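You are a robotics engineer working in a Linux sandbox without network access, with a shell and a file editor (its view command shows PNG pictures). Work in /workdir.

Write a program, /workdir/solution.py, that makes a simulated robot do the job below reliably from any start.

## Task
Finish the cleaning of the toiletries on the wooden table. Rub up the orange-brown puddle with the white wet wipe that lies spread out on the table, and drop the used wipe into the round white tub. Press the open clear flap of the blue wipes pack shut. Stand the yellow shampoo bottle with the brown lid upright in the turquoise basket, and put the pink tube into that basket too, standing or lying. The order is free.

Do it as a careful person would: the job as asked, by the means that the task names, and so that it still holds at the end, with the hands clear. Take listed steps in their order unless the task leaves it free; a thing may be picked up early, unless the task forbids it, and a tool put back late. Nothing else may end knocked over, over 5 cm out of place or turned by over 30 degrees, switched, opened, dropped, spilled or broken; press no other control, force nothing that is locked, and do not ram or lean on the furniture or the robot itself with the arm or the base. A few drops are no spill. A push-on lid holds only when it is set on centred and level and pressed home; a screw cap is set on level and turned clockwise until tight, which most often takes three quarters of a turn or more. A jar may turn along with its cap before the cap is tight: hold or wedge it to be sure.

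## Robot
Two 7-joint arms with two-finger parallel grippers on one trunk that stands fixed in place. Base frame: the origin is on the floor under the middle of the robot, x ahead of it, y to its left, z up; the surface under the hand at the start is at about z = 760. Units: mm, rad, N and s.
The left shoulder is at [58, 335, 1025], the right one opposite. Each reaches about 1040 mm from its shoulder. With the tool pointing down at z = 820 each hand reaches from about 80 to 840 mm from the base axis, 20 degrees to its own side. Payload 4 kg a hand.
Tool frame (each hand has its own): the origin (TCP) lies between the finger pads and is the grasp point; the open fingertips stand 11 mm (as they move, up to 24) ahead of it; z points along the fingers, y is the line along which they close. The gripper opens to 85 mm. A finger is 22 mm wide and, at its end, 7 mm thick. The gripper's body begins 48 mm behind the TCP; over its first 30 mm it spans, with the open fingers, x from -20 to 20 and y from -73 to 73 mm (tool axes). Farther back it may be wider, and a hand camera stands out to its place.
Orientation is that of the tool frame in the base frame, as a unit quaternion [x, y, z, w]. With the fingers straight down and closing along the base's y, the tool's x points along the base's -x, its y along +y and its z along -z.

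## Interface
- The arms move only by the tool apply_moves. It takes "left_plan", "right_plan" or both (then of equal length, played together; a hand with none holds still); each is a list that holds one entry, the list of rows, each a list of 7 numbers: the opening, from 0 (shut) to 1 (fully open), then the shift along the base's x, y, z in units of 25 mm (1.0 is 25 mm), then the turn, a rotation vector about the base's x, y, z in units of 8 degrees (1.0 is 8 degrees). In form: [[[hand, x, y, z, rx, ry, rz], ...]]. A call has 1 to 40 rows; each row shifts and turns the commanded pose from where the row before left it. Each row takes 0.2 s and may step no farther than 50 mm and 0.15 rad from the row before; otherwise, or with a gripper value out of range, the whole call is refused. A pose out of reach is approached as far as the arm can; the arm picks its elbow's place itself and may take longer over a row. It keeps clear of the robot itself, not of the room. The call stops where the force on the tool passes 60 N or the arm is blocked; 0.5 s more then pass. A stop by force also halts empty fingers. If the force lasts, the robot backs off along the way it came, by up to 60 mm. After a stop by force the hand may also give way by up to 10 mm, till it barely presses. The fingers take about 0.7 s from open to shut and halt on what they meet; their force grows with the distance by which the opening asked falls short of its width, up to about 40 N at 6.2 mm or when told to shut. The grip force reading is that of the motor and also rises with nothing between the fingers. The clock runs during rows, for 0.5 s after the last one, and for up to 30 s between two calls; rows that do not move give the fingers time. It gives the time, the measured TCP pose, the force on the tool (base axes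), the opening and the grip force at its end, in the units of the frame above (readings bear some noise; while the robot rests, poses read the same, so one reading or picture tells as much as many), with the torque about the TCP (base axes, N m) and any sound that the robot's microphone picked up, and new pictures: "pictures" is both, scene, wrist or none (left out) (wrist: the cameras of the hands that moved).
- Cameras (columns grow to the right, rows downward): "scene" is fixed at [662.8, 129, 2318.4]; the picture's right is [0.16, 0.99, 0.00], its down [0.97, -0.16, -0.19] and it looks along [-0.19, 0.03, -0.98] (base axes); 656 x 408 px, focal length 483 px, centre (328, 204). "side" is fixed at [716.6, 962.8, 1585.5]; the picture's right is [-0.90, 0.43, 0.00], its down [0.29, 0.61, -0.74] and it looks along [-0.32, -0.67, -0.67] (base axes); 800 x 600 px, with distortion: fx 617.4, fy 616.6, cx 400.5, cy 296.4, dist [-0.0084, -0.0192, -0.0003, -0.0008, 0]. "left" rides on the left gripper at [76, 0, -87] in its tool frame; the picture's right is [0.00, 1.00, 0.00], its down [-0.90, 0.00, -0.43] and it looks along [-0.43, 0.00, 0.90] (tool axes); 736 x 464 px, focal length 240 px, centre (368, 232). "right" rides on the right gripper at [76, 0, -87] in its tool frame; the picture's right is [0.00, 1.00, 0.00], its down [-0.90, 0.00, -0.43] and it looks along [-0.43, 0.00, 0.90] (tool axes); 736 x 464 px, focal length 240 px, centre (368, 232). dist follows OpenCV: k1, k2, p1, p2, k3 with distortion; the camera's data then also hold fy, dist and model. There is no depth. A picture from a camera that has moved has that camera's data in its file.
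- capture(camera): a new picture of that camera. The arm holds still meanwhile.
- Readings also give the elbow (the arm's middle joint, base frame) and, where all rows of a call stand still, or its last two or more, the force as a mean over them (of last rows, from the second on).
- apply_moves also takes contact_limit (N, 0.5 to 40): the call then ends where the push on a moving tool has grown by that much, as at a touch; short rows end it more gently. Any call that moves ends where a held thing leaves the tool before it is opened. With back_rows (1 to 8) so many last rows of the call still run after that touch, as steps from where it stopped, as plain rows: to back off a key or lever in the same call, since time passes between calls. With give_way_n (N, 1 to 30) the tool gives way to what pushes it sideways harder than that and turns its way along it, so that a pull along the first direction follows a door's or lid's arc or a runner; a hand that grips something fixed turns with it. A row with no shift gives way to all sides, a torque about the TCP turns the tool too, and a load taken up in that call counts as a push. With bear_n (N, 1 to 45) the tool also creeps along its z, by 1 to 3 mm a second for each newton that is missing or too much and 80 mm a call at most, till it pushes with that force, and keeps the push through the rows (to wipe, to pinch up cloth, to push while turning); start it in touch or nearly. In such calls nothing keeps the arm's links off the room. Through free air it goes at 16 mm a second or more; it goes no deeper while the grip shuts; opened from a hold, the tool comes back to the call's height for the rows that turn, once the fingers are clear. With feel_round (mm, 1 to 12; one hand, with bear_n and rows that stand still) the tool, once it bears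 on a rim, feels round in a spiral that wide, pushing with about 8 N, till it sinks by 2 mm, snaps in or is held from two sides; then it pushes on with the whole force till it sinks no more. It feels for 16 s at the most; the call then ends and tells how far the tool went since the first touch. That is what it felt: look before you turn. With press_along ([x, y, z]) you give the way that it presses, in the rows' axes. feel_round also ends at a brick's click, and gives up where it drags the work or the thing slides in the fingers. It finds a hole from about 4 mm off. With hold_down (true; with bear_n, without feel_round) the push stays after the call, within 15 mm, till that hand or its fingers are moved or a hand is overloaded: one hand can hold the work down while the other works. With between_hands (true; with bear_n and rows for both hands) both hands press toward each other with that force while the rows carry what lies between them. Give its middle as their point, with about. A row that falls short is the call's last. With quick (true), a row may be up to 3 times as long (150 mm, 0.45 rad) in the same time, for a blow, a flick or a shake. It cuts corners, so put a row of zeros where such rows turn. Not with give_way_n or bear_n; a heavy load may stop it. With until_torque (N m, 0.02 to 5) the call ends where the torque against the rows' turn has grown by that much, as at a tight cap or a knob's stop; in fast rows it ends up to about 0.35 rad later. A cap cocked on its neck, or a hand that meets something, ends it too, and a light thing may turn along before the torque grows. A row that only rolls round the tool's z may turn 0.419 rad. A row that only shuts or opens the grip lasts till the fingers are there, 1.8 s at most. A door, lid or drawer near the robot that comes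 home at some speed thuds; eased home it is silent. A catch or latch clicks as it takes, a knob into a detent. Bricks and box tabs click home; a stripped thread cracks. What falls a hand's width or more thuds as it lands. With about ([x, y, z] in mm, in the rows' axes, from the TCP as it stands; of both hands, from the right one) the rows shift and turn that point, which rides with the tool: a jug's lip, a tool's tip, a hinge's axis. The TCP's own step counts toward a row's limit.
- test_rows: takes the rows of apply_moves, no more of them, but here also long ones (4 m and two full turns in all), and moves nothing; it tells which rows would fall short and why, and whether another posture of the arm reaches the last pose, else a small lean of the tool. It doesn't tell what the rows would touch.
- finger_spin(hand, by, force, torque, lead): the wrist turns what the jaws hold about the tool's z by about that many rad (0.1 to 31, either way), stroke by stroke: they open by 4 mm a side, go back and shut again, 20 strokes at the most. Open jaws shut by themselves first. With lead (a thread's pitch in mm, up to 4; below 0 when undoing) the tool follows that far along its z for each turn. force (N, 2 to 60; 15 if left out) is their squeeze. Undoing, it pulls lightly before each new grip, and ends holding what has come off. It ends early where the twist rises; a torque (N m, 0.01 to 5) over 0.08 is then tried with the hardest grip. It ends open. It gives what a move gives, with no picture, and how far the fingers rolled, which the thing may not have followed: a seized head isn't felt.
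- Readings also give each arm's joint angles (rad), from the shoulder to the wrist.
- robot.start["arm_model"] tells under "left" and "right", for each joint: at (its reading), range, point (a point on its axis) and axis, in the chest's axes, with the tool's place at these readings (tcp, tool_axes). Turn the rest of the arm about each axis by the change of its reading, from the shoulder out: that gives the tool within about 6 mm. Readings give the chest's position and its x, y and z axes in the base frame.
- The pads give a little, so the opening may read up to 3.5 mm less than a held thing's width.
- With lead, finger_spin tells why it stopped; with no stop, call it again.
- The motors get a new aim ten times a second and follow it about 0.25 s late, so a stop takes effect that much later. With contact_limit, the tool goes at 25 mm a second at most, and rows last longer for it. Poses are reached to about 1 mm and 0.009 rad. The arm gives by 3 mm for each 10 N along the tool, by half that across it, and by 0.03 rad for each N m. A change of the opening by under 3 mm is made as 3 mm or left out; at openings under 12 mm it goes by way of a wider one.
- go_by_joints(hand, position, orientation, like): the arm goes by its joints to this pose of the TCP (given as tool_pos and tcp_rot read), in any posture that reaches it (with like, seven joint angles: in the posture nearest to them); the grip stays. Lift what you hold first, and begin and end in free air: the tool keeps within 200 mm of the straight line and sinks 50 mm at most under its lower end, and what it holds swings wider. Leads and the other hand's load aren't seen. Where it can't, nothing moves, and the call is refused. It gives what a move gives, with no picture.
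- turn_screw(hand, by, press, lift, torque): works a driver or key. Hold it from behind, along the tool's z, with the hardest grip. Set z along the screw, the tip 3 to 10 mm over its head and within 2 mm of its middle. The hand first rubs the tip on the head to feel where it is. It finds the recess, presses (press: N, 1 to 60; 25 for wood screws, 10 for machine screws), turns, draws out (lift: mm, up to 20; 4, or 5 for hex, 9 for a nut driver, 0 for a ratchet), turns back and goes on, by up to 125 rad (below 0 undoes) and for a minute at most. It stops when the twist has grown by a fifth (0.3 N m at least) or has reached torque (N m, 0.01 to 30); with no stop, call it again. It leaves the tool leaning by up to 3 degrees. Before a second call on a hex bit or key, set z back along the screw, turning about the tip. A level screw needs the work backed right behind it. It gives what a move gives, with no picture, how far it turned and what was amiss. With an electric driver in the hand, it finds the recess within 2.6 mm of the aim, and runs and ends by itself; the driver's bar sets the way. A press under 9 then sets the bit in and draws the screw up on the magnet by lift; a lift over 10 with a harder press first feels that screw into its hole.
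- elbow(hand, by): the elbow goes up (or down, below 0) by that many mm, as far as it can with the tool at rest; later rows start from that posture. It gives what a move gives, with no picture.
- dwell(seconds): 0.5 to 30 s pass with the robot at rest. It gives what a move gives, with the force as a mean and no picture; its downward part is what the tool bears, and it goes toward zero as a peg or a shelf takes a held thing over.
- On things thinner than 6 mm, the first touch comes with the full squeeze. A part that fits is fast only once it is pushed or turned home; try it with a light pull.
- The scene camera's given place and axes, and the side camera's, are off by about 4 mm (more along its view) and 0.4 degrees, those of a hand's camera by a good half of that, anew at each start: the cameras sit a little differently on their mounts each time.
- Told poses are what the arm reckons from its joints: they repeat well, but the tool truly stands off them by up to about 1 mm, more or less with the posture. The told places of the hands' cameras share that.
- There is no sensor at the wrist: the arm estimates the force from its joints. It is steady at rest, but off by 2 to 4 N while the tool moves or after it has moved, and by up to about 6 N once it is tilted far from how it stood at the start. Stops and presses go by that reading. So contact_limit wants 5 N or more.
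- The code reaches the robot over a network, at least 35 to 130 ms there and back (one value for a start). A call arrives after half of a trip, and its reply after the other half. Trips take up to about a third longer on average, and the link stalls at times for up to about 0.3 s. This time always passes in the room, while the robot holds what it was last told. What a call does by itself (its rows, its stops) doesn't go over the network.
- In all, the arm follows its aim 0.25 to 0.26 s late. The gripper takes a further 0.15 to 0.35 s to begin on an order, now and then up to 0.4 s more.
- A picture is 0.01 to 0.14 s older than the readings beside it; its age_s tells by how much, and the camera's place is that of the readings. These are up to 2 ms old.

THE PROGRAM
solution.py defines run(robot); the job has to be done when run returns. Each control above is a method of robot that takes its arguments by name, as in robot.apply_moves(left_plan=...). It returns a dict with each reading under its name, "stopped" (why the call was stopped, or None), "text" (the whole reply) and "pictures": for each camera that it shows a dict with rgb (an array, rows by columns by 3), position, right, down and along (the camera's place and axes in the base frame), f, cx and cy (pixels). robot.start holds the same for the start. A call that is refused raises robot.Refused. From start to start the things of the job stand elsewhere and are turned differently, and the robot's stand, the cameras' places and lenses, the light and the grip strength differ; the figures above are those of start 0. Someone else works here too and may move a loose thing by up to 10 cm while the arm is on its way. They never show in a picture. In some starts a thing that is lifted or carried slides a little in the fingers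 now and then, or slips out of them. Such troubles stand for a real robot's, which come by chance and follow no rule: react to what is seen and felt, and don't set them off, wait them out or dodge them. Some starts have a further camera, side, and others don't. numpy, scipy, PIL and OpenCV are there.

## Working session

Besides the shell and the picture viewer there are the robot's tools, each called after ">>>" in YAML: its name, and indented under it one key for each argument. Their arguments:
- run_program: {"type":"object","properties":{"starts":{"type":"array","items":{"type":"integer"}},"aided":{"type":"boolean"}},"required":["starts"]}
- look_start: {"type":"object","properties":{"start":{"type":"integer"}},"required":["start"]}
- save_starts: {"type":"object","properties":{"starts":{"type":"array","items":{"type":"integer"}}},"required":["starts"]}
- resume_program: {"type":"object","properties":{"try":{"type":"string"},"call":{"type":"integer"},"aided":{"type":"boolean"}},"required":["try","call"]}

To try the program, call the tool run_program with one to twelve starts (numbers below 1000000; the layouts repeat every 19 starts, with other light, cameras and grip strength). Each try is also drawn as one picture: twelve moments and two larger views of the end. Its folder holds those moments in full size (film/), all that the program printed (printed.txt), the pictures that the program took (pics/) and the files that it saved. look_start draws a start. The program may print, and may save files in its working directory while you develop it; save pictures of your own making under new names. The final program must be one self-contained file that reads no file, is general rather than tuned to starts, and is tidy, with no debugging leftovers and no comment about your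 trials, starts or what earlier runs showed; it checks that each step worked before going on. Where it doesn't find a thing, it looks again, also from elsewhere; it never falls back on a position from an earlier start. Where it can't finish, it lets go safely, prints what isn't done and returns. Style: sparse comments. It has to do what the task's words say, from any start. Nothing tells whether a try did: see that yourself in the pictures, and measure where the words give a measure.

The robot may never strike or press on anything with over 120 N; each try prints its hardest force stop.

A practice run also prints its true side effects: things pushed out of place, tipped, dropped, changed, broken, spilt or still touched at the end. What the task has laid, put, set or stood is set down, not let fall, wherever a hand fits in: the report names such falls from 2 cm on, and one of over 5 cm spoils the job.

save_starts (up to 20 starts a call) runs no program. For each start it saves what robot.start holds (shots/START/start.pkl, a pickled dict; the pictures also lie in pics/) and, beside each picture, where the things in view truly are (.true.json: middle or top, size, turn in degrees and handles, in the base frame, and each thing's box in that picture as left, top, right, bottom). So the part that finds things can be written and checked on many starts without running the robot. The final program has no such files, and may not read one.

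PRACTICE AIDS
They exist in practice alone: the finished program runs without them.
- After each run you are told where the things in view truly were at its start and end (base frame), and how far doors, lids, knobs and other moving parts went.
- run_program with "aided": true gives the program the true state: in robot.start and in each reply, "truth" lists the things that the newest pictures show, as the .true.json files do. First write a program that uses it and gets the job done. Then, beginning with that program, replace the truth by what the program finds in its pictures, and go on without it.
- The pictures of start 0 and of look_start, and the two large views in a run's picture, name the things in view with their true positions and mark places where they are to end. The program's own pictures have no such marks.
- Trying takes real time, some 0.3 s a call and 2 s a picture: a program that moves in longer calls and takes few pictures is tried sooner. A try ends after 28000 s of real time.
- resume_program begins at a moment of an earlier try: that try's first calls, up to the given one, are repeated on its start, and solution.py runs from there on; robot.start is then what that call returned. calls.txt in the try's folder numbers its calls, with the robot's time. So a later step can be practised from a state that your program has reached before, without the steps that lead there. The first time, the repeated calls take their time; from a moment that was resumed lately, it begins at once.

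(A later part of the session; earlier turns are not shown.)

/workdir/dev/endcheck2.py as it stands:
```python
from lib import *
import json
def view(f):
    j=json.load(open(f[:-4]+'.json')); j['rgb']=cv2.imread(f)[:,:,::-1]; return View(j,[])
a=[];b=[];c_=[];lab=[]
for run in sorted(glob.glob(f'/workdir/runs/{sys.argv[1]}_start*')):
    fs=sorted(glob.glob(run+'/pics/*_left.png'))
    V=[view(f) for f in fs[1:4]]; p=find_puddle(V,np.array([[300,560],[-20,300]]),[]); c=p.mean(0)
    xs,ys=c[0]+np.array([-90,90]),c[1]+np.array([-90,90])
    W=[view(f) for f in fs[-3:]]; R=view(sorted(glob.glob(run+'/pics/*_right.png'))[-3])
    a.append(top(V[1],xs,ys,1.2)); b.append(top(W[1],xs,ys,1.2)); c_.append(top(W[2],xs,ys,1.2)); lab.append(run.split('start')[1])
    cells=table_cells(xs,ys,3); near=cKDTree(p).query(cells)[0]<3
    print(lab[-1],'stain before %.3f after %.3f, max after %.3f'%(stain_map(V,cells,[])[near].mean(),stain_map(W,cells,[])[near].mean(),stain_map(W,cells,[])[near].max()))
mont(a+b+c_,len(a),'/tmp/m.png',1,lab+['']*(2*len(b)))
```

>>> run_program:
  starts: [118,119,120,121,122,123,124,125,126,4711]

```text
start 118: the program ran to its end; ended at 348 s after 180 calls; force stops 0; side effects: none; picture: runs/025_start118/film.png
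truly, at the start (base frame, mm): wet wipe middle [371.0, -75.0, 761.0], its own corners [[451.0, -9.0, 760.0], [273.0, -39.0, 760.0], [280.0, -76.0, 761.0], [457.0, -46.0, 761.0]], 66% lying open; waste tub middle [285.0, 510.0, 813.0], turned 106.0 degrees; wipes pack flap middle [434.0, -346.0, 823.0], turned to 120.0 degrees (shut 0.0, open 176.0); shampoo bottle middle [586.0, -8.0, 833.0], turned 3.0 degrees; basket top [649.0, 352.0, 764.0], turned 44.0 degrees; face wash tube middle [854.0, 172.0, 833.0], turned -82.0 degrees; plastic basket middle [649.0, 352.0, 800.0], turned 44.0 degrees; shampoo bottle lid middle [586.0, -8.0, 915.0], turned to -0.0 degrees (shut 0.0, open 150.0); wipes pack middle [427.0, -304.0, 778.0], turned -170.0 degrees; bottle cap middle [840.0, -197.0, 932.0], turned -90.0 degrees
truly, at the end (base frame, mm): wet wipe middle [290.0, 512.0, 772.0], its own corners [[279.0, 549.0, 784.0], [264.0, 536.0, 764.0], [270.0, 506.0, 764.0], [298.0, 556.0, 775.0]], 22% lying open; waste tub middle [285.0, 510.0, 813.0], turned 106.0 degrees; wipes pack flap middle [427.0, -303.0, 797.0], turned to -0.0 degrees (shut 0.0, open 176.0); shampoo bottle middle [609.0, 315.0, 836.0], turned -45.0 degrees; basket top [649.0, 352.0, 764.0], turned 44.0 degrees; face wash tube middle [684.0, 389.0, 836.0], turned 24.0 degrees; plastic basket middle [649.0, 352.0, 800.0], turned 44.0 degrees; shampoo bottle lid middle [609.0, 315.0, 918.0], turned to -0.0 degrees (shut 0.0, open 150.0); wipes pack middle [427.0, -304.0, 778.0], turned -170.0 degrees; tube cap middle [684.0, 389.0, 774.0], turned 24.0 degrees; body wash bottle lid middle [838.0, -298.0, 889.0], turned to -0.0 degrees (shut 0.0, open 150.0); bottle cap middle [840.0, -197.0, 932.0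], turned -90.0 degrees; sponge middle [550.0, 620.0, 776.0]; sun lotion tube middle [833.0, -404.0, 833.0], turned -98.0 degrees
truly, parts that move: wipes pack flap turns from 0 (shut) to 176 (open) degrees: 120 at the start, -0 to 120 on the way, -0 at the end; shampoo bottle lid turns from 0 (shut) to 150 (open) degrees: -0 at the start, -0 to -0 on the way, -0 at the end; body wash bottle lid turns from 0 (shut) to 150 (open) degrees: -0 at the start, -0 to -0 on the way, -0 at the end; soap pump slides from 0 (shut) to 13 (open) mm: -0 at the start, -0 to -0 on the way, -0 at the end

start 119: the program ran to its end; ended at 350 s after 189 calls; force stops 0; side effects: none; picture: runs/025_start119/film.png
truly, at the start (base frame, mm): wet wipe middle [371.0, 25.0, 761.0], its own corners [[451.0, 91.0, 760.0], [273.0, 61.0, 760.0], [280.0, 24.0, 761.0], [457.0, 54.0, 761.0]], 66% lying open; waste tub middle [309.0, 441.0, 813.0], turned 90.0 degrees; wipes pack flap middle [434.0, -246.0, 823.0], turned to 120.0 degrees (shut 0.0, open 176.0); shampoo bottle middle [517.0, -62.0, 833.0], turned 77.0 degrees; basket top [630.0, 456.0, 764.0], turned -21.0 degrees; face wash tube middle [854.0, 272.0, 833.0], turned -82.0 degrees; plastic basket middle [630.0, 456.0, 800.0], turned -21.0 degrees; shampoo bottle lid middle [517.0, -62.0, 915.0], turned to -0.0 degrees (shut 0.0, open 150.0); wipes pack middle [427.0, -204.0, 778.0], turned -170.0 degrees
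truly, at the end (base frame, mm): wet wipe middle [309.0, 436.0, 772.0], its own corners [[301.0, 491.0, 782.0], [293.0, 462.0, 764.0], [303.0, 435.0, 764.0], [328.0, 477.0, 777.0]], 23% lying open; waste tub middle [309.0, 441.0, 813.0], turned 90.0 degrees; wipes pack flap middle [427.0, -203.0, 797.0], turned to -0.0 degrees (shut 0.0, open 176.0); shampoo bottle middle [601.0, 467.0, 836.0], turned 121.0 degrees; basket top [630.0, 456.0, 764.0], turned -21.0 degrees; face wash tube middle [680.0, 441.0, 836.0], turned -37.0 degrees; plastic basket middle [630.0, 456.0, 800.0], turned -21.0 degrees; shampoo bottle lid middle [601.0, 467.0, 918.0], turned to -0.0 degrees (shut 0.0, open 150.0); wipes pack middle [427.0, -204.0, 778.0], turned -170.0 degrees; tube cap middle [680.0, 441.0, 774.0], turned -37.0 degrees; bottle cap middle [852.0, 188.0, 924.0], turned -87.0 degrees; body wash bottle lid middle [838.0, -198.0, 889.0], turned to -0.0 degrees (shut 0.0, open 150.0); sun lotion tube middle [833.0, -304.0, 833.0], turned -98.0 degrees
truly, parts that move: wipes pack flap turns from 0 (shut) to 176 (open) degrees: 120 at the start, -0 to 120 on the way, -0 at the end; shampoo bottle lid turns from 0 (shut) to 150 (open) degrees: -0 at the start, -0 to -0 on the way, -0 at the end; body wash bottle lid turns from 0 (shut) to 150 (open) degrees: -0 at the start, -0 to -0 on the way, -0 at the end; soap pump slides from 0 (shut) to 13 (open) mm: -0 at the start, -0 to -0 on the way, -0 at the end

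start 120: the program ran to its end; ended at 369 s after 183 calls; force stops 0; side effects: none; picture: runs/025_start120/film.png
truly, at the start (base frame, mm): wet wipe middle [371.0, 25.0, 761.0], its own corners [[451.0, 91.0, 760.0], [273.0, 61.0, 760.0], [280.0, 24.0, 761.0], [457.0, 54.0, 761.0]], 66% lying open; waste tub middle [515.0, 510.0, 813.0], turned -148.0 degrees; wipes pack flap middle [434.0, -246.0, 823.0], turned to 120.0 degrees (shut 0.0, open 176.0); shampoo bottle middle [638.0, -92.0, 833.0], turned -124.0 degrees; basket top [617.0, 230.0, 764.0], turned 113.0 degrees; face wash tube middle [854.0, 272.0, 833.0], turned -82.0 degrees; plastic basket middle [617.0, 230.0, 800.0], turned 113.0 degrees; shampoo bottle lid middle [638.0, -92.0, 915.0], turned to -0.0 degrees (shut 0.0, open 150.0); wipes pack middle [427.0, -204.0, 778.0], turned -170.0 degrees
truly, at the end (base frame, mm): wet wipe middle [512.0, 504.0, 774.0], its own corners [[507.0, 558.0, 767.0], [497.0, 527.0, 764.0], [503.0, 512.0, 764.0], [543.0, 539.0, 771.0]], 24% lying open; waste tub middle [515.0, 510.0, 813.0], turned -148.0 degrees; wipes pack flap middle [427.0, -203.0, 797.0], turned to -0.0 degrees (shut 0.0, open 176.0); shampoo bottle middle [595.0, 278.0, 836.0], turned -168.0 degrees; basket top [617.0, 230.0, 764.0], turned 113.0 degrees; face wash tube middle [636.0, 183.0, 836.0], turned -68.0 degrees; plastic basket middle [617.0, 230.0, 800.0], turned 113.0 degrees; shampoo bottle lid middle [595.0, 278.0, 918.0], turned to -0.0 degrees (shut 0.0, open 150.0); wipes pack middle [427.0, -204.0, 778.0], turned -170.0 degrees; tube cap middle [636.0, 183.0, 774.0], turned -68.0 degrees; bottle cap middle [852.0, 188.0, 924.0], turned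 -87.0 degrees; body wash bottle lid middle [838.0, -198.0, 889.0], turned to -0.0 degrees (shut 0.0, open 150.0); sun lotion tube middle [833.0, -304.0, 833.0], turned -98.0 degrees
truly, parts that move: wipes pack flap turns from 0 (shut) to 176 (open) degrees: 120 at the start, -0 to 120 on the way, -0 at the end; shampoo bottle lid turns from 0 (shut) to 150 (open) degrees: -0 at the start, -0 to -0 on the way, -0 at the end; body wash bottle lid turns from 0 (shut) to 150 (open) degrees: -0 at the start, -0 to -0 on the way, -0 at the end

start 121: the program ran to its end; ended at 368 s after 181 calls; force stops 0; side effects: none; picture: runs/025_start121/film.png
truly, at the start (base frame, mm): wet wipe middle [371.0, 25.0, 761.0], its own corners [[451.0, 91.0, 760.0], [273.0, 61.0, 760.0], [280.0, 24.0, 761.0], [457.0, 54.0, 761.0]], 66% lying open; waste tub middle [393.0, 632.0, 813.0], turned -154.0 degrees; wipes pack flap middle [434.0, -246.0, 823.0], turned to 120.0 degrees (shut 0.0, open 176.0); shampoo bottle middle [600.0, -36.0, 833.0], turned -171.0 degrees; basket top [671.0, 376.0, 764.0], turned 122.0 degrees; face wash tube middle [854.0, 272.0, 833.0], turned -82.0 degrees; plastic basket middle [671.0, 376.0, 800.0], turned 122.0 degrees; shampoo bottle lid middle [600.0, -36.0, 915.0], turned to -0.0 degrees (shut 0.0, open 150.0); wipes pack middle [427.0, -204.0, 778.0], turned -170.0 degrees; bottle cap middle [840.0, -97.0, 932.0], turned -90.0 degrees; body wash bottle lid middle [838.0, -198.0, 889.0], turned to -0.0 degrees (shut 0.0, open 150.0)
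truly, at the end (base frame, mm): wet wipe middle [388.0, 625.0, 778.0], its own corners [[402.0, 680.0, 789.0], [374.0, 642.0, 764.0], [388.0, 632.0, 764.0], [416.0, 663.0, 773.0]], 22% lying open; waste tub middle [393.0, 632.0, 813.0], turned -154.0 degrees; wipes pack flap middle [427.0, -203.0, 797.0], turned to -0.0 degrees (shut 0.0, open 176.0); shampoo bottle middle [642.0, 424.0, 836.0], turned -152.0 degrees; basket top [671.0, 376.0, 764.0], turned 122.0 degrees; face wash tube middle [701.0, 333.0, 836.0], turned -67.0 degrees; plastic basket middle [671.0, 376.0, 800.0], turned 122.0 degrees; shampoo bottle lid middle [642.0, 424.0, 918.0], turned to -0.0 degrees (shut 0.0, open 150.0); wipes pack middle [427.0, -204.0, 778.0], turned -170.0 degrees; tube cap middle [701.0, 333.0, 774.0], turned -67.0 degrees; bottle cap middle [852.0, 188.0, 924.0], turned -87.0 degrees; body wash bottle lid middle [838.0, -198.0, 889.0], turned to -0.0 degrees (shut 0.0, open 150.0); sun lotion tube middle [833.0, -304.0, 833.0], turned -98.0 degrees
truly, parts that move: wipes pack flap turns from 0 (shut) to 176 (open) degrees: 120 at the start, -0 to 120 on the way, -0 at the end; shampoo bottle lid turns from 0 (shut) to 150 (open) degrees: -0 at the start, -0 to -0 on the way, -0 at the end; body wash bottle lid turns from 0 (shut) to 150 (open) degrees: -0 at the start, -0 to -0 on the way, -0 at the end; soap pump slides from 0 (shut) to 13 (open) mm: -0 at the start, -0 to -0 on the way, -0 at the end

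start 122: the program ran to its end; ended at 401 s after 185 calls; force stops 0; side effects: none; picture: runs/025_start122/film.png
truly, at the start (base frame, mm): wet wipe middle [421.0, -25.0, 761.0], its own corners [[501.0, 41.0, 760.0], [323.0, 11.0, 760.0], [330.0, -26.0, 761.0], [507.0, 4.0, 761.0]], 66% lying open; waste tub middle [407.0, 417.0, 813.0], turned -134.0 degrees; wipes pack flap middle [484.0, -296.0, 823.0], turned to 120.0 degrees (shut 0.0, open 176.0); shampoo bottle middle [762.0, -231.0, 833.0], turned -106.0 degrees; basket top [712.0, 213.0, 764.0], turned -93.0 degrees; face wash tube middle [904.0, 222.0, 833.0], turned -82.0 degrees; plastic basket middle [712.0, 213.0, 800.0], turned -93.0 degrees; wipes pack middle [477.0, -254.0, 778.0], turned -170.0 degrees; shampoo bottle lid middle [762.0, -231.0, 915.0], turned to -0.0 degrees (shut 0.0, open 150.0)
truly, at the end (base frame, mm): wet wipe middle [411.0, 414.0, 776.0], its own corners [[411.0, 466.0, 773.0], [422.0, 431.0, 764.0], [416.0, 413.0, 764.0], [429.0, 437.0, 765.0]], 17% lying open; waste tub middle [407.0, 417.0, 813.0], turned -134.0 degrees; wipes pack flap middle [477.0, -253.0, 797.0], turned to -0.0 degrees (shut 0.0, open 176.0); shampoo bottle middle [715.0, 270.0, 836.0], turned -168.0 degrees; basket top [712.0, 213.0, 764.0], turned -93.0 degrees; face wash tube middle [709.0, 162.0, 836.0], turned -84.0 degrees; plastic basket middle [712.0, 213.0, 800.0], turned -93.0 degrees; shampoo bottle lid middle [715.0, 270.0, 918.0], turned to -0.0 degrees (shut 0.0, open 150.0); wipes pack middle [477.0, -254.0, 778.0], turned -170.0 degrees; tube cap middle [709.0, 162.0, 774.0], turned -84.0 degrees
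truly, parts that move: wipes pack flap turns from 0 (shut) to 176 (open) degrees: 120 at the start, -0 to 120 on the way, -0 at the end; shampoo bottle lid turns from 0 (shut) to 150 (open) degrees: -0 at the start, -0 to -0 on the way, -0 at the end; body wash bottle lid turns from 0 (shut) to 150 (open) degrees: -0 at the start, -0 to -0 on the way, -0 at the end

start 123: the program ran to its end; ended at 372 s after 183 calls; force stops 0; side effects: none; picture: runs/025_start123/film.png
truly, at the start (base frame, mm): wet wipe middle [371.0, -25.0, 761.0], its own corners [[451.0, 41.0, 760.0], [273.0, 11.0, 760.0], [280.0, -26.0, 761.0], [457.0, 4.0, 761.0]], 66% lying open; waste tub middle [440.0, 490.0, 813.0], turned -106.0 degrees; wipes pack flap middle [434.0, -296.0, 823.0], turned to 120.0 degrees (shut 0.0, open 176.0); shampoo bottle middle [679.0, -118.0, 833.0], turned 40.0 degrees; basket top [574.0, 156.0, 764.0], turned 91.0 degrees; face wash tube middle [854.0, 222.0, 833.0], turned -82.0 degrees; plastic basket middle [574.0, 156.0, 800.0], turned 91.0 degrees; shampoo bottle lid middle [679.0, -118.0, 915.0], turned to -0.0 degrees (shut 0.0, open 150.0); wipes pack middle [427.0, -254.0, 778.0], turned -170.0 degrees
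truly, at the end (base frame, mm): wet wipe middle [442.0, 479.0, 777.0], its own corners [[410.0, 485.0, 765.0], [416.0, 476.0, 765.0], [415.0, 456.0, 764.0], [463.0, 492.0, 785.0]], 16% lying open; waste tub middle [440.0, 490.0, 813.0], turned -106.0 degrees; wipes pack flap middle [427.0, -253.0, 797.0], turned to -0.0 degrees (shut 0.0, open 176.0); shampoo bottle middle [570.0, 213.0, 836.0], turned 3.0 degrees; basket top [574.0, 156.0, 764.0], turned 91.0 degrees; face wash tube middle [576.0, 110.0, 836.0], turned -83.0 degrees; plastic basket middle [574.0, 156.0, 800.0], turned 91.0 degrees; shampoo bottle lid middle [570.0, 213.0, 918.0], turned to -0.0 degrees (shut 0.0, open 150.0); wipes pack middle [427.0, -254.0, 778.0], turned -170.0 degrees; tube cap middle [576.0, 110.0, 774.0], turned -83.0 degrees; body wash bottle lid middle [838.0, -248.0, 889.0], turned to -0.0 degrees (shut 0.0, open 150.0); bottle cap middle [840.0, -147.0, 932.0], turned -90.0 degrees; sun lotion tube middle [833.0, -354.0, 833.0], turned -98.0 degrees; bottle cap middle [852.0, 138.0, 924.0], turned -87.0 degrees
truly, parts that move: wipes pack flap turns from 0 (shut) to 176 (open) degrees: 120 at the start, -0 to 120 on the way, -0 at the end; shampoo bottle lid turns from 0 (shut) to 150 (open) degrees: -0 at the start, -0 to -0 on the way, -0 at the end; body wash bottle lid turns from 0 (shut) to 150 (open) degrees: -0 at the start, -0 to -0 on the way, -0 at the end

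start 124: the program ran to its end; ended at 582 s after 317 calls; force stops 0; side effects: none; picture: runs/025_start124/film.png
truly, at the start (base frame, mm): wet wipe middle [421.0, 25.0, 761.0], its own corners [[501.0, 91.0, 760.0], [323.0, 61.0, 760.0], [330.0, 24.0, 761.0], [507.0, 54.0, 761.0]], 66% lying open; waste tub middle [342.0, 377.0, 813.0], turned -72.0 degrees; wipes pack flap middle [484.0, -246.0, 823.0], turned to 120.0 degrees (shut 0.0, open 176.0); shampoo bottle middle [618.0, 58.0, 833.0], turned -41.0 degrees; basket top [680.0, 438.0, 764.0], turned -158.0 degrees; face wash tube middle [904.0, 272.0, 833.0], turned -82.0 degrees; plastic basket middle [680.0, 438.0, 800.0], turned -158.0 degrees; shampoo bottle lid middle [618.0, 58.0, 915.0], turned to -0.0 degrees (shut 0.0, open 150.0); wipes pack middle [477.0, -204.0, 778.0], turned -170.0 degrees; bottle cap middle [902.0, 188.0, 924.0], turned -87.0 degrees
truly, at the end (base frame, mm): wet wipe middle [343.0, 376.0, 774.0], its own corners [[350.0, 417.0, 779.0], [323.0, 402.0, 764.0], [311.0, 358.0, 789.0], [349.0, 413.0, 779.0]], 22% lying open; waste tub middle [342.0, 377.0, 813.0], turned -72.0 degrees; wipes pack flap middle [477.0, -203.0, 797.0], turned to -0.0 degrees (shut 0.0, open 176.0); shampoo bottle middle [652.0, 425.0, 836.0], turned -14.0 degrees; basket top [680.0, 438.0, 764.0], turned -158.0 degrees; face wash tube middle [728.0, 457.0, 836.0], turned -9.0 degrees; plastic basket middle [680.0, 438.0, 800.0], turned -158.0 degrees; shampoo bottle lid middle [652.0, 425.0, 918.0], turned to -0.0 degrees (shut 0.0, open 150.0); wipes pack middle [477.0, -204.0, 778.0], turned -170.0 degrees; tube cap middle [728.0, 457.0, 774.0], turned -9.0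 degrees
truly, parts that move: wipes pack flap turns from 0 (shut) to 176 (open) degrees: 120 at the start, -0 to 120 on the way, -0 at the end; shampoo bottle lid turns from 0 (shut) to 150 (open) degrees: -0 at the start, -0 to -0 on the way, -0 at the end; soap pump slides from 0 (shut) to 13 (open) mm: -0 at the start, -0 to -0 on the way, -0 at the end; body wash bottle lid turns from 0 (shut) to 150 (open) degrees: -0 at the start, -0 to -0 on the way, -0 at the end
Looking again: the bottle slid in the fingers.
Looking again: the left arm did not reach its goal.
Looking again: the bottle slid in the fingers.

start 125: the program ran to its end; ended at 337 s after 185 calls; force stops 0; side effects: none; picture: runs/025_start125/film.png
truly, at the start (base frame, mm): wet wipe middle [421.0, -75.0, 761.0], its own corners [[501.0, -9.0, 760.0], [323.0, -39.0, 760.0], [330.0, -76.0, 761.0], [507.0, -46.0, 761.0]], 66% lying open; waste tub middle [538.0, 446.0, 813.0], turned 55.0 degrees; wipes pack flap middle [484.0, -346.0, 823.0], turned to 120.0 degrees (shut 0.0, open 176.0); shampoo bottle middle [603.0, -150.0, 833.0], turned -4.0 degrees; basket top [686.0, 202.0, 764.0], turned -18.0 degrees; face wash tube middle [904.0, 172.0, 833.0], turned -82.0 degrees; plastic basket middle [686.0, 202.0, 800.0], turned -18.0 degrees; shampoo bottle lid middle [603.0, -150.0, 915.0], turned to -0.0 degrees (shut 0.0, open 150.0); wipes pack middle [477.0, -304.0, 778.0], turned -170.0 degrees
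truly, at the end (base frame, mm): wet wipe middle [543.0, 446.0, 771.0], its own corners [[567.0, 481.0, 777.0], [538.0, 480.0, 764.0], [526.0, 459.0, 764.0], [554.0, 468.0, 764.0]], 18% lying open; waste tub middle [538.0, 446.0, 813.0], turned 55.0 degrees; wipes pack flap middle [477.0, -303.0, 797.0], turned to -0.0 degrees (shut 0.0, open 176.0); shampoo bottle middle [658.0, 211.0, 836.0], turned 26.0 degrees; basket top [686.0, 202.0, 764.0], turned -18.0 degrees; face wash tube middle [737.0, 193.0, 836.0], turned -56.0 degrees; plastic basket middle [686.0, 202.0, 800.0], turned -18.0 degrees; shampoo bottle lid middle [658.0, 211.0, 918.0], turned to -0.0 degrees (shut 0.0, open 150.0); wipes pack middle [477.0, -304.0, 778.0], turned -170.0 degrees; tube cap middle [737.0, 193.0, 774.0], turned -56.0 degrees; sponge middle [600.0, 620.0, 776.0]
truly, parts that move: wipes pack flap turns from 0 (shut) to 176 (open) degrees: 120 at the start, -0 to 120 on the way, -0 at the end; shampoo bottle lid turns from 0 (shut) to 150 (open) degrees: -0 at the start, -0 to -0 on the way, -0 at the end; body wash bottle lid turns from 0 (shut) to 150 (open) degrees: -0 at the start, -0 to -0 on the way, -0 at the end

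start 126: the program ran to its end; ended at 376 s after 182 calls; force stops 0; side effects: none; picture: runs/025_start126/film.png
truly, at the start (base frame, mm): wet wipe middle [421.0, -25.0, 761.0], its own corners [[501.0, 41.0, 760.0], [323.0, 11.0, 760.0], [330.0, -26.0, 761.0], [507.0, 4.0, 761.0]], 66% lying open; waste tub middle [355.0, 297.0, 813.0], turned -7.0 degrees; wipes pack flap middle [484.0, -296.0, 823.0], turned to 120.0 degrees (shut 0.0, open 176.0); shampoo bottle middle [714.0, -120.0, 833.0], turned -57.0 degrees; basket top [681.0, 178.0, 764.0], turned 111.0 degrees; face wash tube middle [904.0, 222.0, 833.0], turned -82.0 degrees; plastic basket middle [681.0, 178.0, 800.0], turned 111.0 degrees; shampoo bottle lid middle [714.0, -120.0, 915.0], turned to -0.0 degrees (shut 0.0, open 150.0); wipes pack middle [477.0, -254.0, 778.0], turned -170.0 degrees
truly, at the end (base frame, mm): wet wipe middle [365.0, 297.0, 772.0], its own corners [[323.0, 311.0, 764.0], [335.0, 303.0, 764.0], [339.0, 256.0, 767.0], [354.0, 314.0, 765.0]], 20% lying open; waste tub middle [355.0, 297.0, 813.0], turned -7.0 degrees; wipes pack flap middle [477.0, -253.0, 797.0], turned to -0.0 degrees (shut 0.0, open 176.0); shampoo bottle middle [663.0, 229.0, 836.0], turned 18.0 degrees; basket top [681.0, 178.0, 764.0], turned 111.0 degrees; face wash tube middle [700.0, 125.0, 836.0], turned -67.0 degrees; plastic basket middle [681.0, 178.0, 800.0], turned 111.0 degrees; shampoo bottle lid middle [663.0, 229.0, 918.0], turned to -0.0 degrees (shut 0.0, open 150.0); wipes pack middle [477.0, -254.0, 778.0], turned -170.0 degrees; tube cap middle [700.0, 125.0, 774.0], turned -67.0 degrees
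truly, parts that move: wipes pack flap turns from 0 (shut) to 176 (open) degrees: 120 at the start, -0 to 120 on the way, -0 at the end; shampoo bottle lid turns from 0 (shut) to 150 (open) degrees: -0 at the start, -0 to -0 on the way, -0 at the end; body wash bottle lid turns from 0 (shut) to 150 (open) degrees: -0 at the start, -0 to -0 on the way, -0 at the end

start 4711: the program ran to its end; ended at 375 s after 185 calls; force stops 0; side effects: none; picture: runs/025_start4711/film.png
truly, at the start (base frame, mm): wet wipe middle [371.0, -25.0, 761.0], its own corners [[451.0, 41.0, 760.0], [273.0, 11.0, 760.0], [280.0, -26.0, 761.0], [457.0, 4.0, 761.0]], 66% lying open; waste tub middle [343.0, 559.0, 813.0], turned -14.0 degrees; wipes pack flap middle [434.0, -296.0, 823.0], turned to 120.0 degrees (shut 0.0, open 176.0); shampoo bottle middle [519.0, -58.0, 833.0], turned -135.0 degrees; basket top [474.0, 332.0, 764.0], turned 4.0 degrees; face wash tube middle [853.0, 222.0, 833.0], turned -82.0 degrees; plastic basket middle [474.0, 332.0, 800.0], turned 4.0 degrees; shampoo bottle lid middle [519.0, -58.0, 915.0], turned to -0.0 degrees (shut 0.0, open 150.0); wipes pack middle [427.0, -253.0, 778.0], turned -170.0 degrees; bottle cap middle [840.0, -147.0, 932.0], turned -90.0 degrees; bottle cap middle [854.0, -59.0, 920.0], turned -88.0 degrees; tall lotion bottle middle [840.0, -147.0, 846.0], turned -90.0 degrees
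truly, at the end (base frame, mm): wet wipe middle [338.0, 555.0, 774.0], its own corners [[341.0, 608.0, 767.0], [309.0, 594.0, 769.0], [320.0, 561.0, 765.0], [374.0, 585.0, 770.0]], 23% lying open; waste tub middle [343.0, 559.0, 813.0], turned -14.0 degrees; wipes pack flap middle [427.0, -253.0, 797.0], turned to -0.0 degrees (shut 0.0, open 176.0); shampoo bottle middle [445.0, 329.0, 836.0], turned -121.0 degrees; basket top [474.0, 332.0, 764.0], turned 4.0 degrees; face wash tube middle [529.0, 344.0, 836.0], turned -71.0 degrees; plastic basket middle [474.0, 332.0, 800.0], turned 4.0 degrees; shampoo bottle lid middle [445.0, 329.0, 918.0], turned to -0.0 degrees (shut 0.0, open 150.0); tube cap middle [529.0, 344.0, 774.0], turned -71.0 degrees; wipes pack middle [427.0, -253.0, 778.0], turned -170.0 degrees; body wash bottle lid middle [839.0, -248.0, 889.0], turned to -0.0 degrees (shut 0.0, open 150.0); bottle cap middle [840.0, -147.0, 932.0], turned -90.0 degrees; sun lotion tube middle [833.0, -353.0, 833.0], turned -98.0 degrees; bottle cap middle [851.0, 138.0, 924.0], turned -87.0 degrees
truly, parts that move: wipes pack flap turns from 0 (shut) to 176 (open) degrees: 120 at the start, -0 to 120 on the way, -0 at the end; shampoo bottle lid turns from 0 (shut) to 150 (open) degrees: -0 at the start, -0 to -0 on the way, -0 at the end; body wash bottle lid turns from 0 (shut) to 150 (open) degrees: -0 at the start, -0 to -0 on the way, -0 at the end
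```

```bash
cd /workdir && python dev/endcheck2.py 025 && md5sum solution.py runs/025_start124/solution.py && cat runs/025_start124/printed.txt
```

```text
118 stain before 0.064 after 0.004, max after 0.013
119 stain before 0.060 after -0.001, max after 0.013
120 stain before 0.056 after 0.004, max after 0.014
121 stain before 0.054 after -0.001, max after 0.017
122 stain before 0.062 after 0.001, max after 0.011
123 stain before 0.073 after 0.007, max after 0.021
124 stain before 0.057 after -0.004, max after 0.011
125 stain before 0.069 after 0.001, max after 0.011
126 stain before 0.059 after 0.001, max after 0.016
4711 stain before 0.075 after 0.004, max after 0.018
b9857d255855f065137a59227496ac5a  solution.py
b9857d255855f065137a59227496ac5a  runs/025_start124/solution.py
Looking again: the bottle slid in the fingers.
Looking again: the left arm did not reach its goal.
Looking again: the bottle slid in the fingers.
```

View /tmp/m.png

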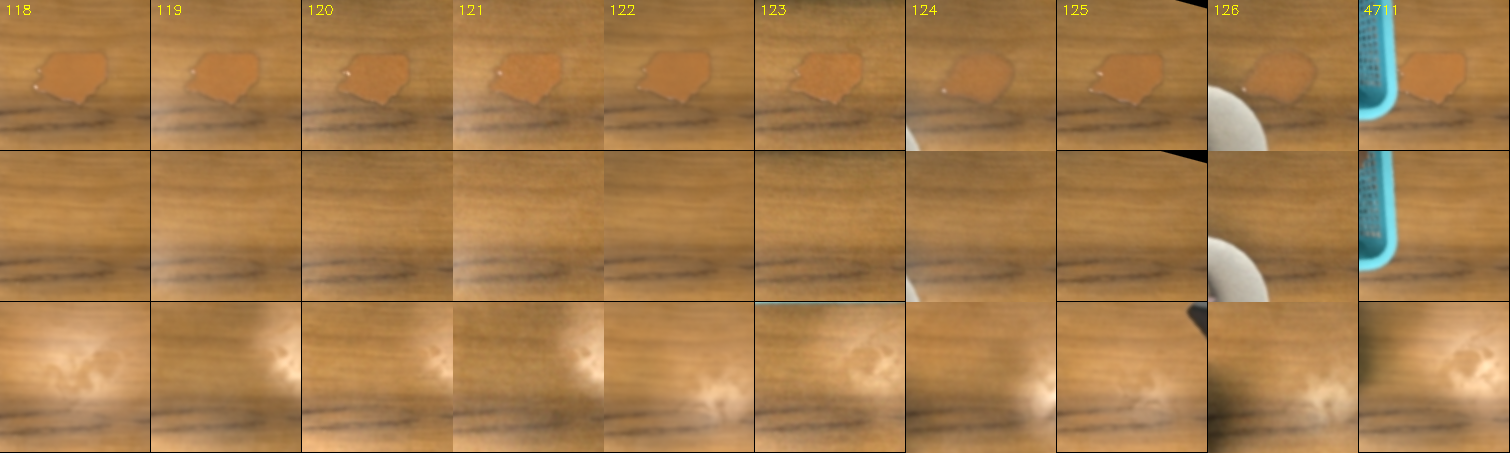

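View /workdir/runs/025_start124/film.png

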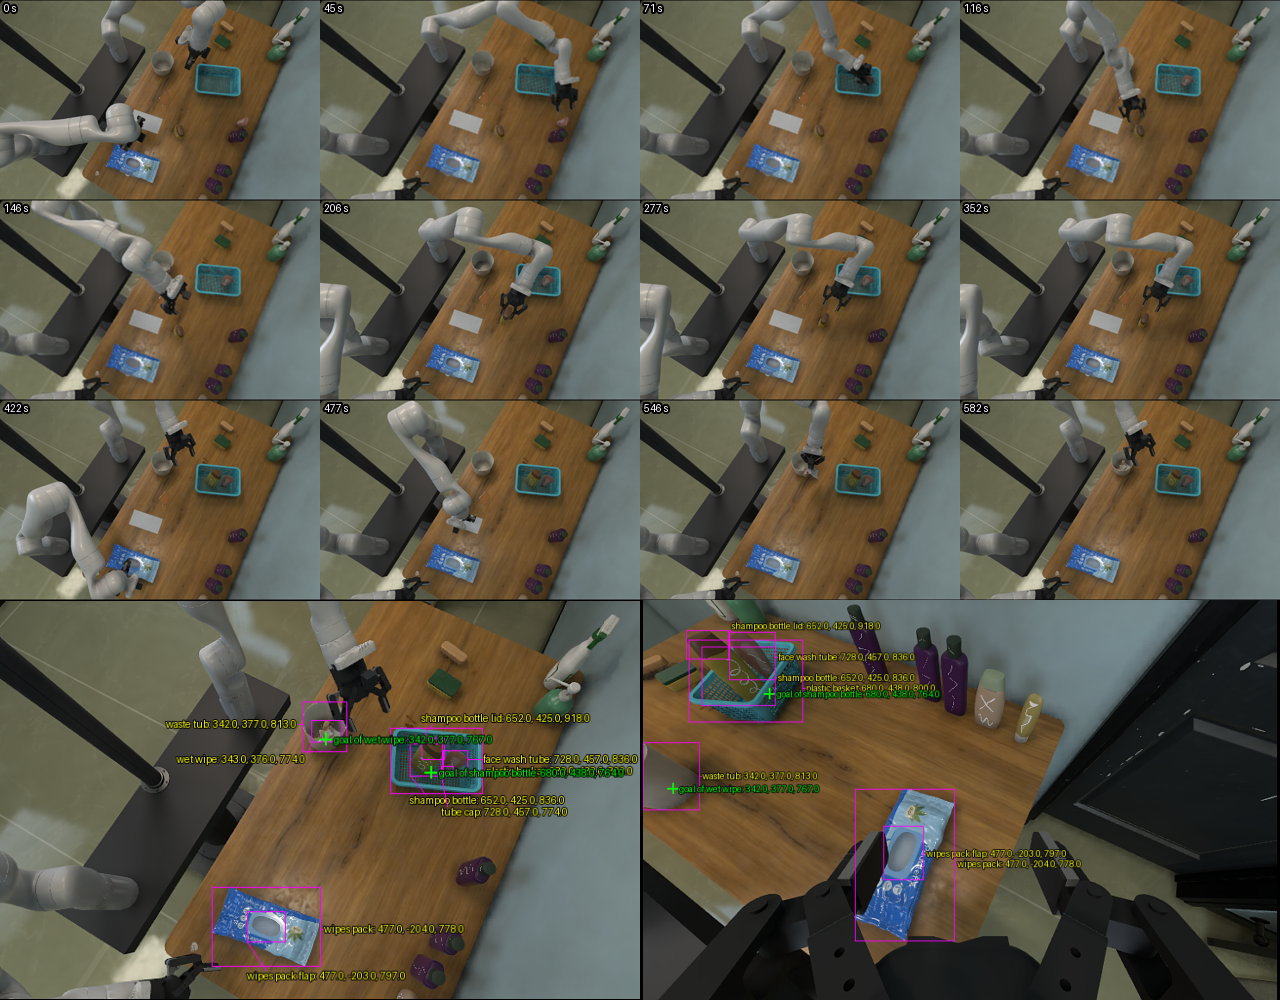

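```bash
cd /workdir && md5sum solution.py backup/solution_final.py && python3 -m py_compile solution.py && echo compiled && wc -l solution.py && grep -nE "truth|open\(|pickle|imwrite|imread|\.save\(" solution.py
```

```text
b9857d255855f065137a59227496ac5a  solution.py
b9857d255855f065137a59227496ac5a  backup/solution_final.py
compiled
1314 solution.py
```

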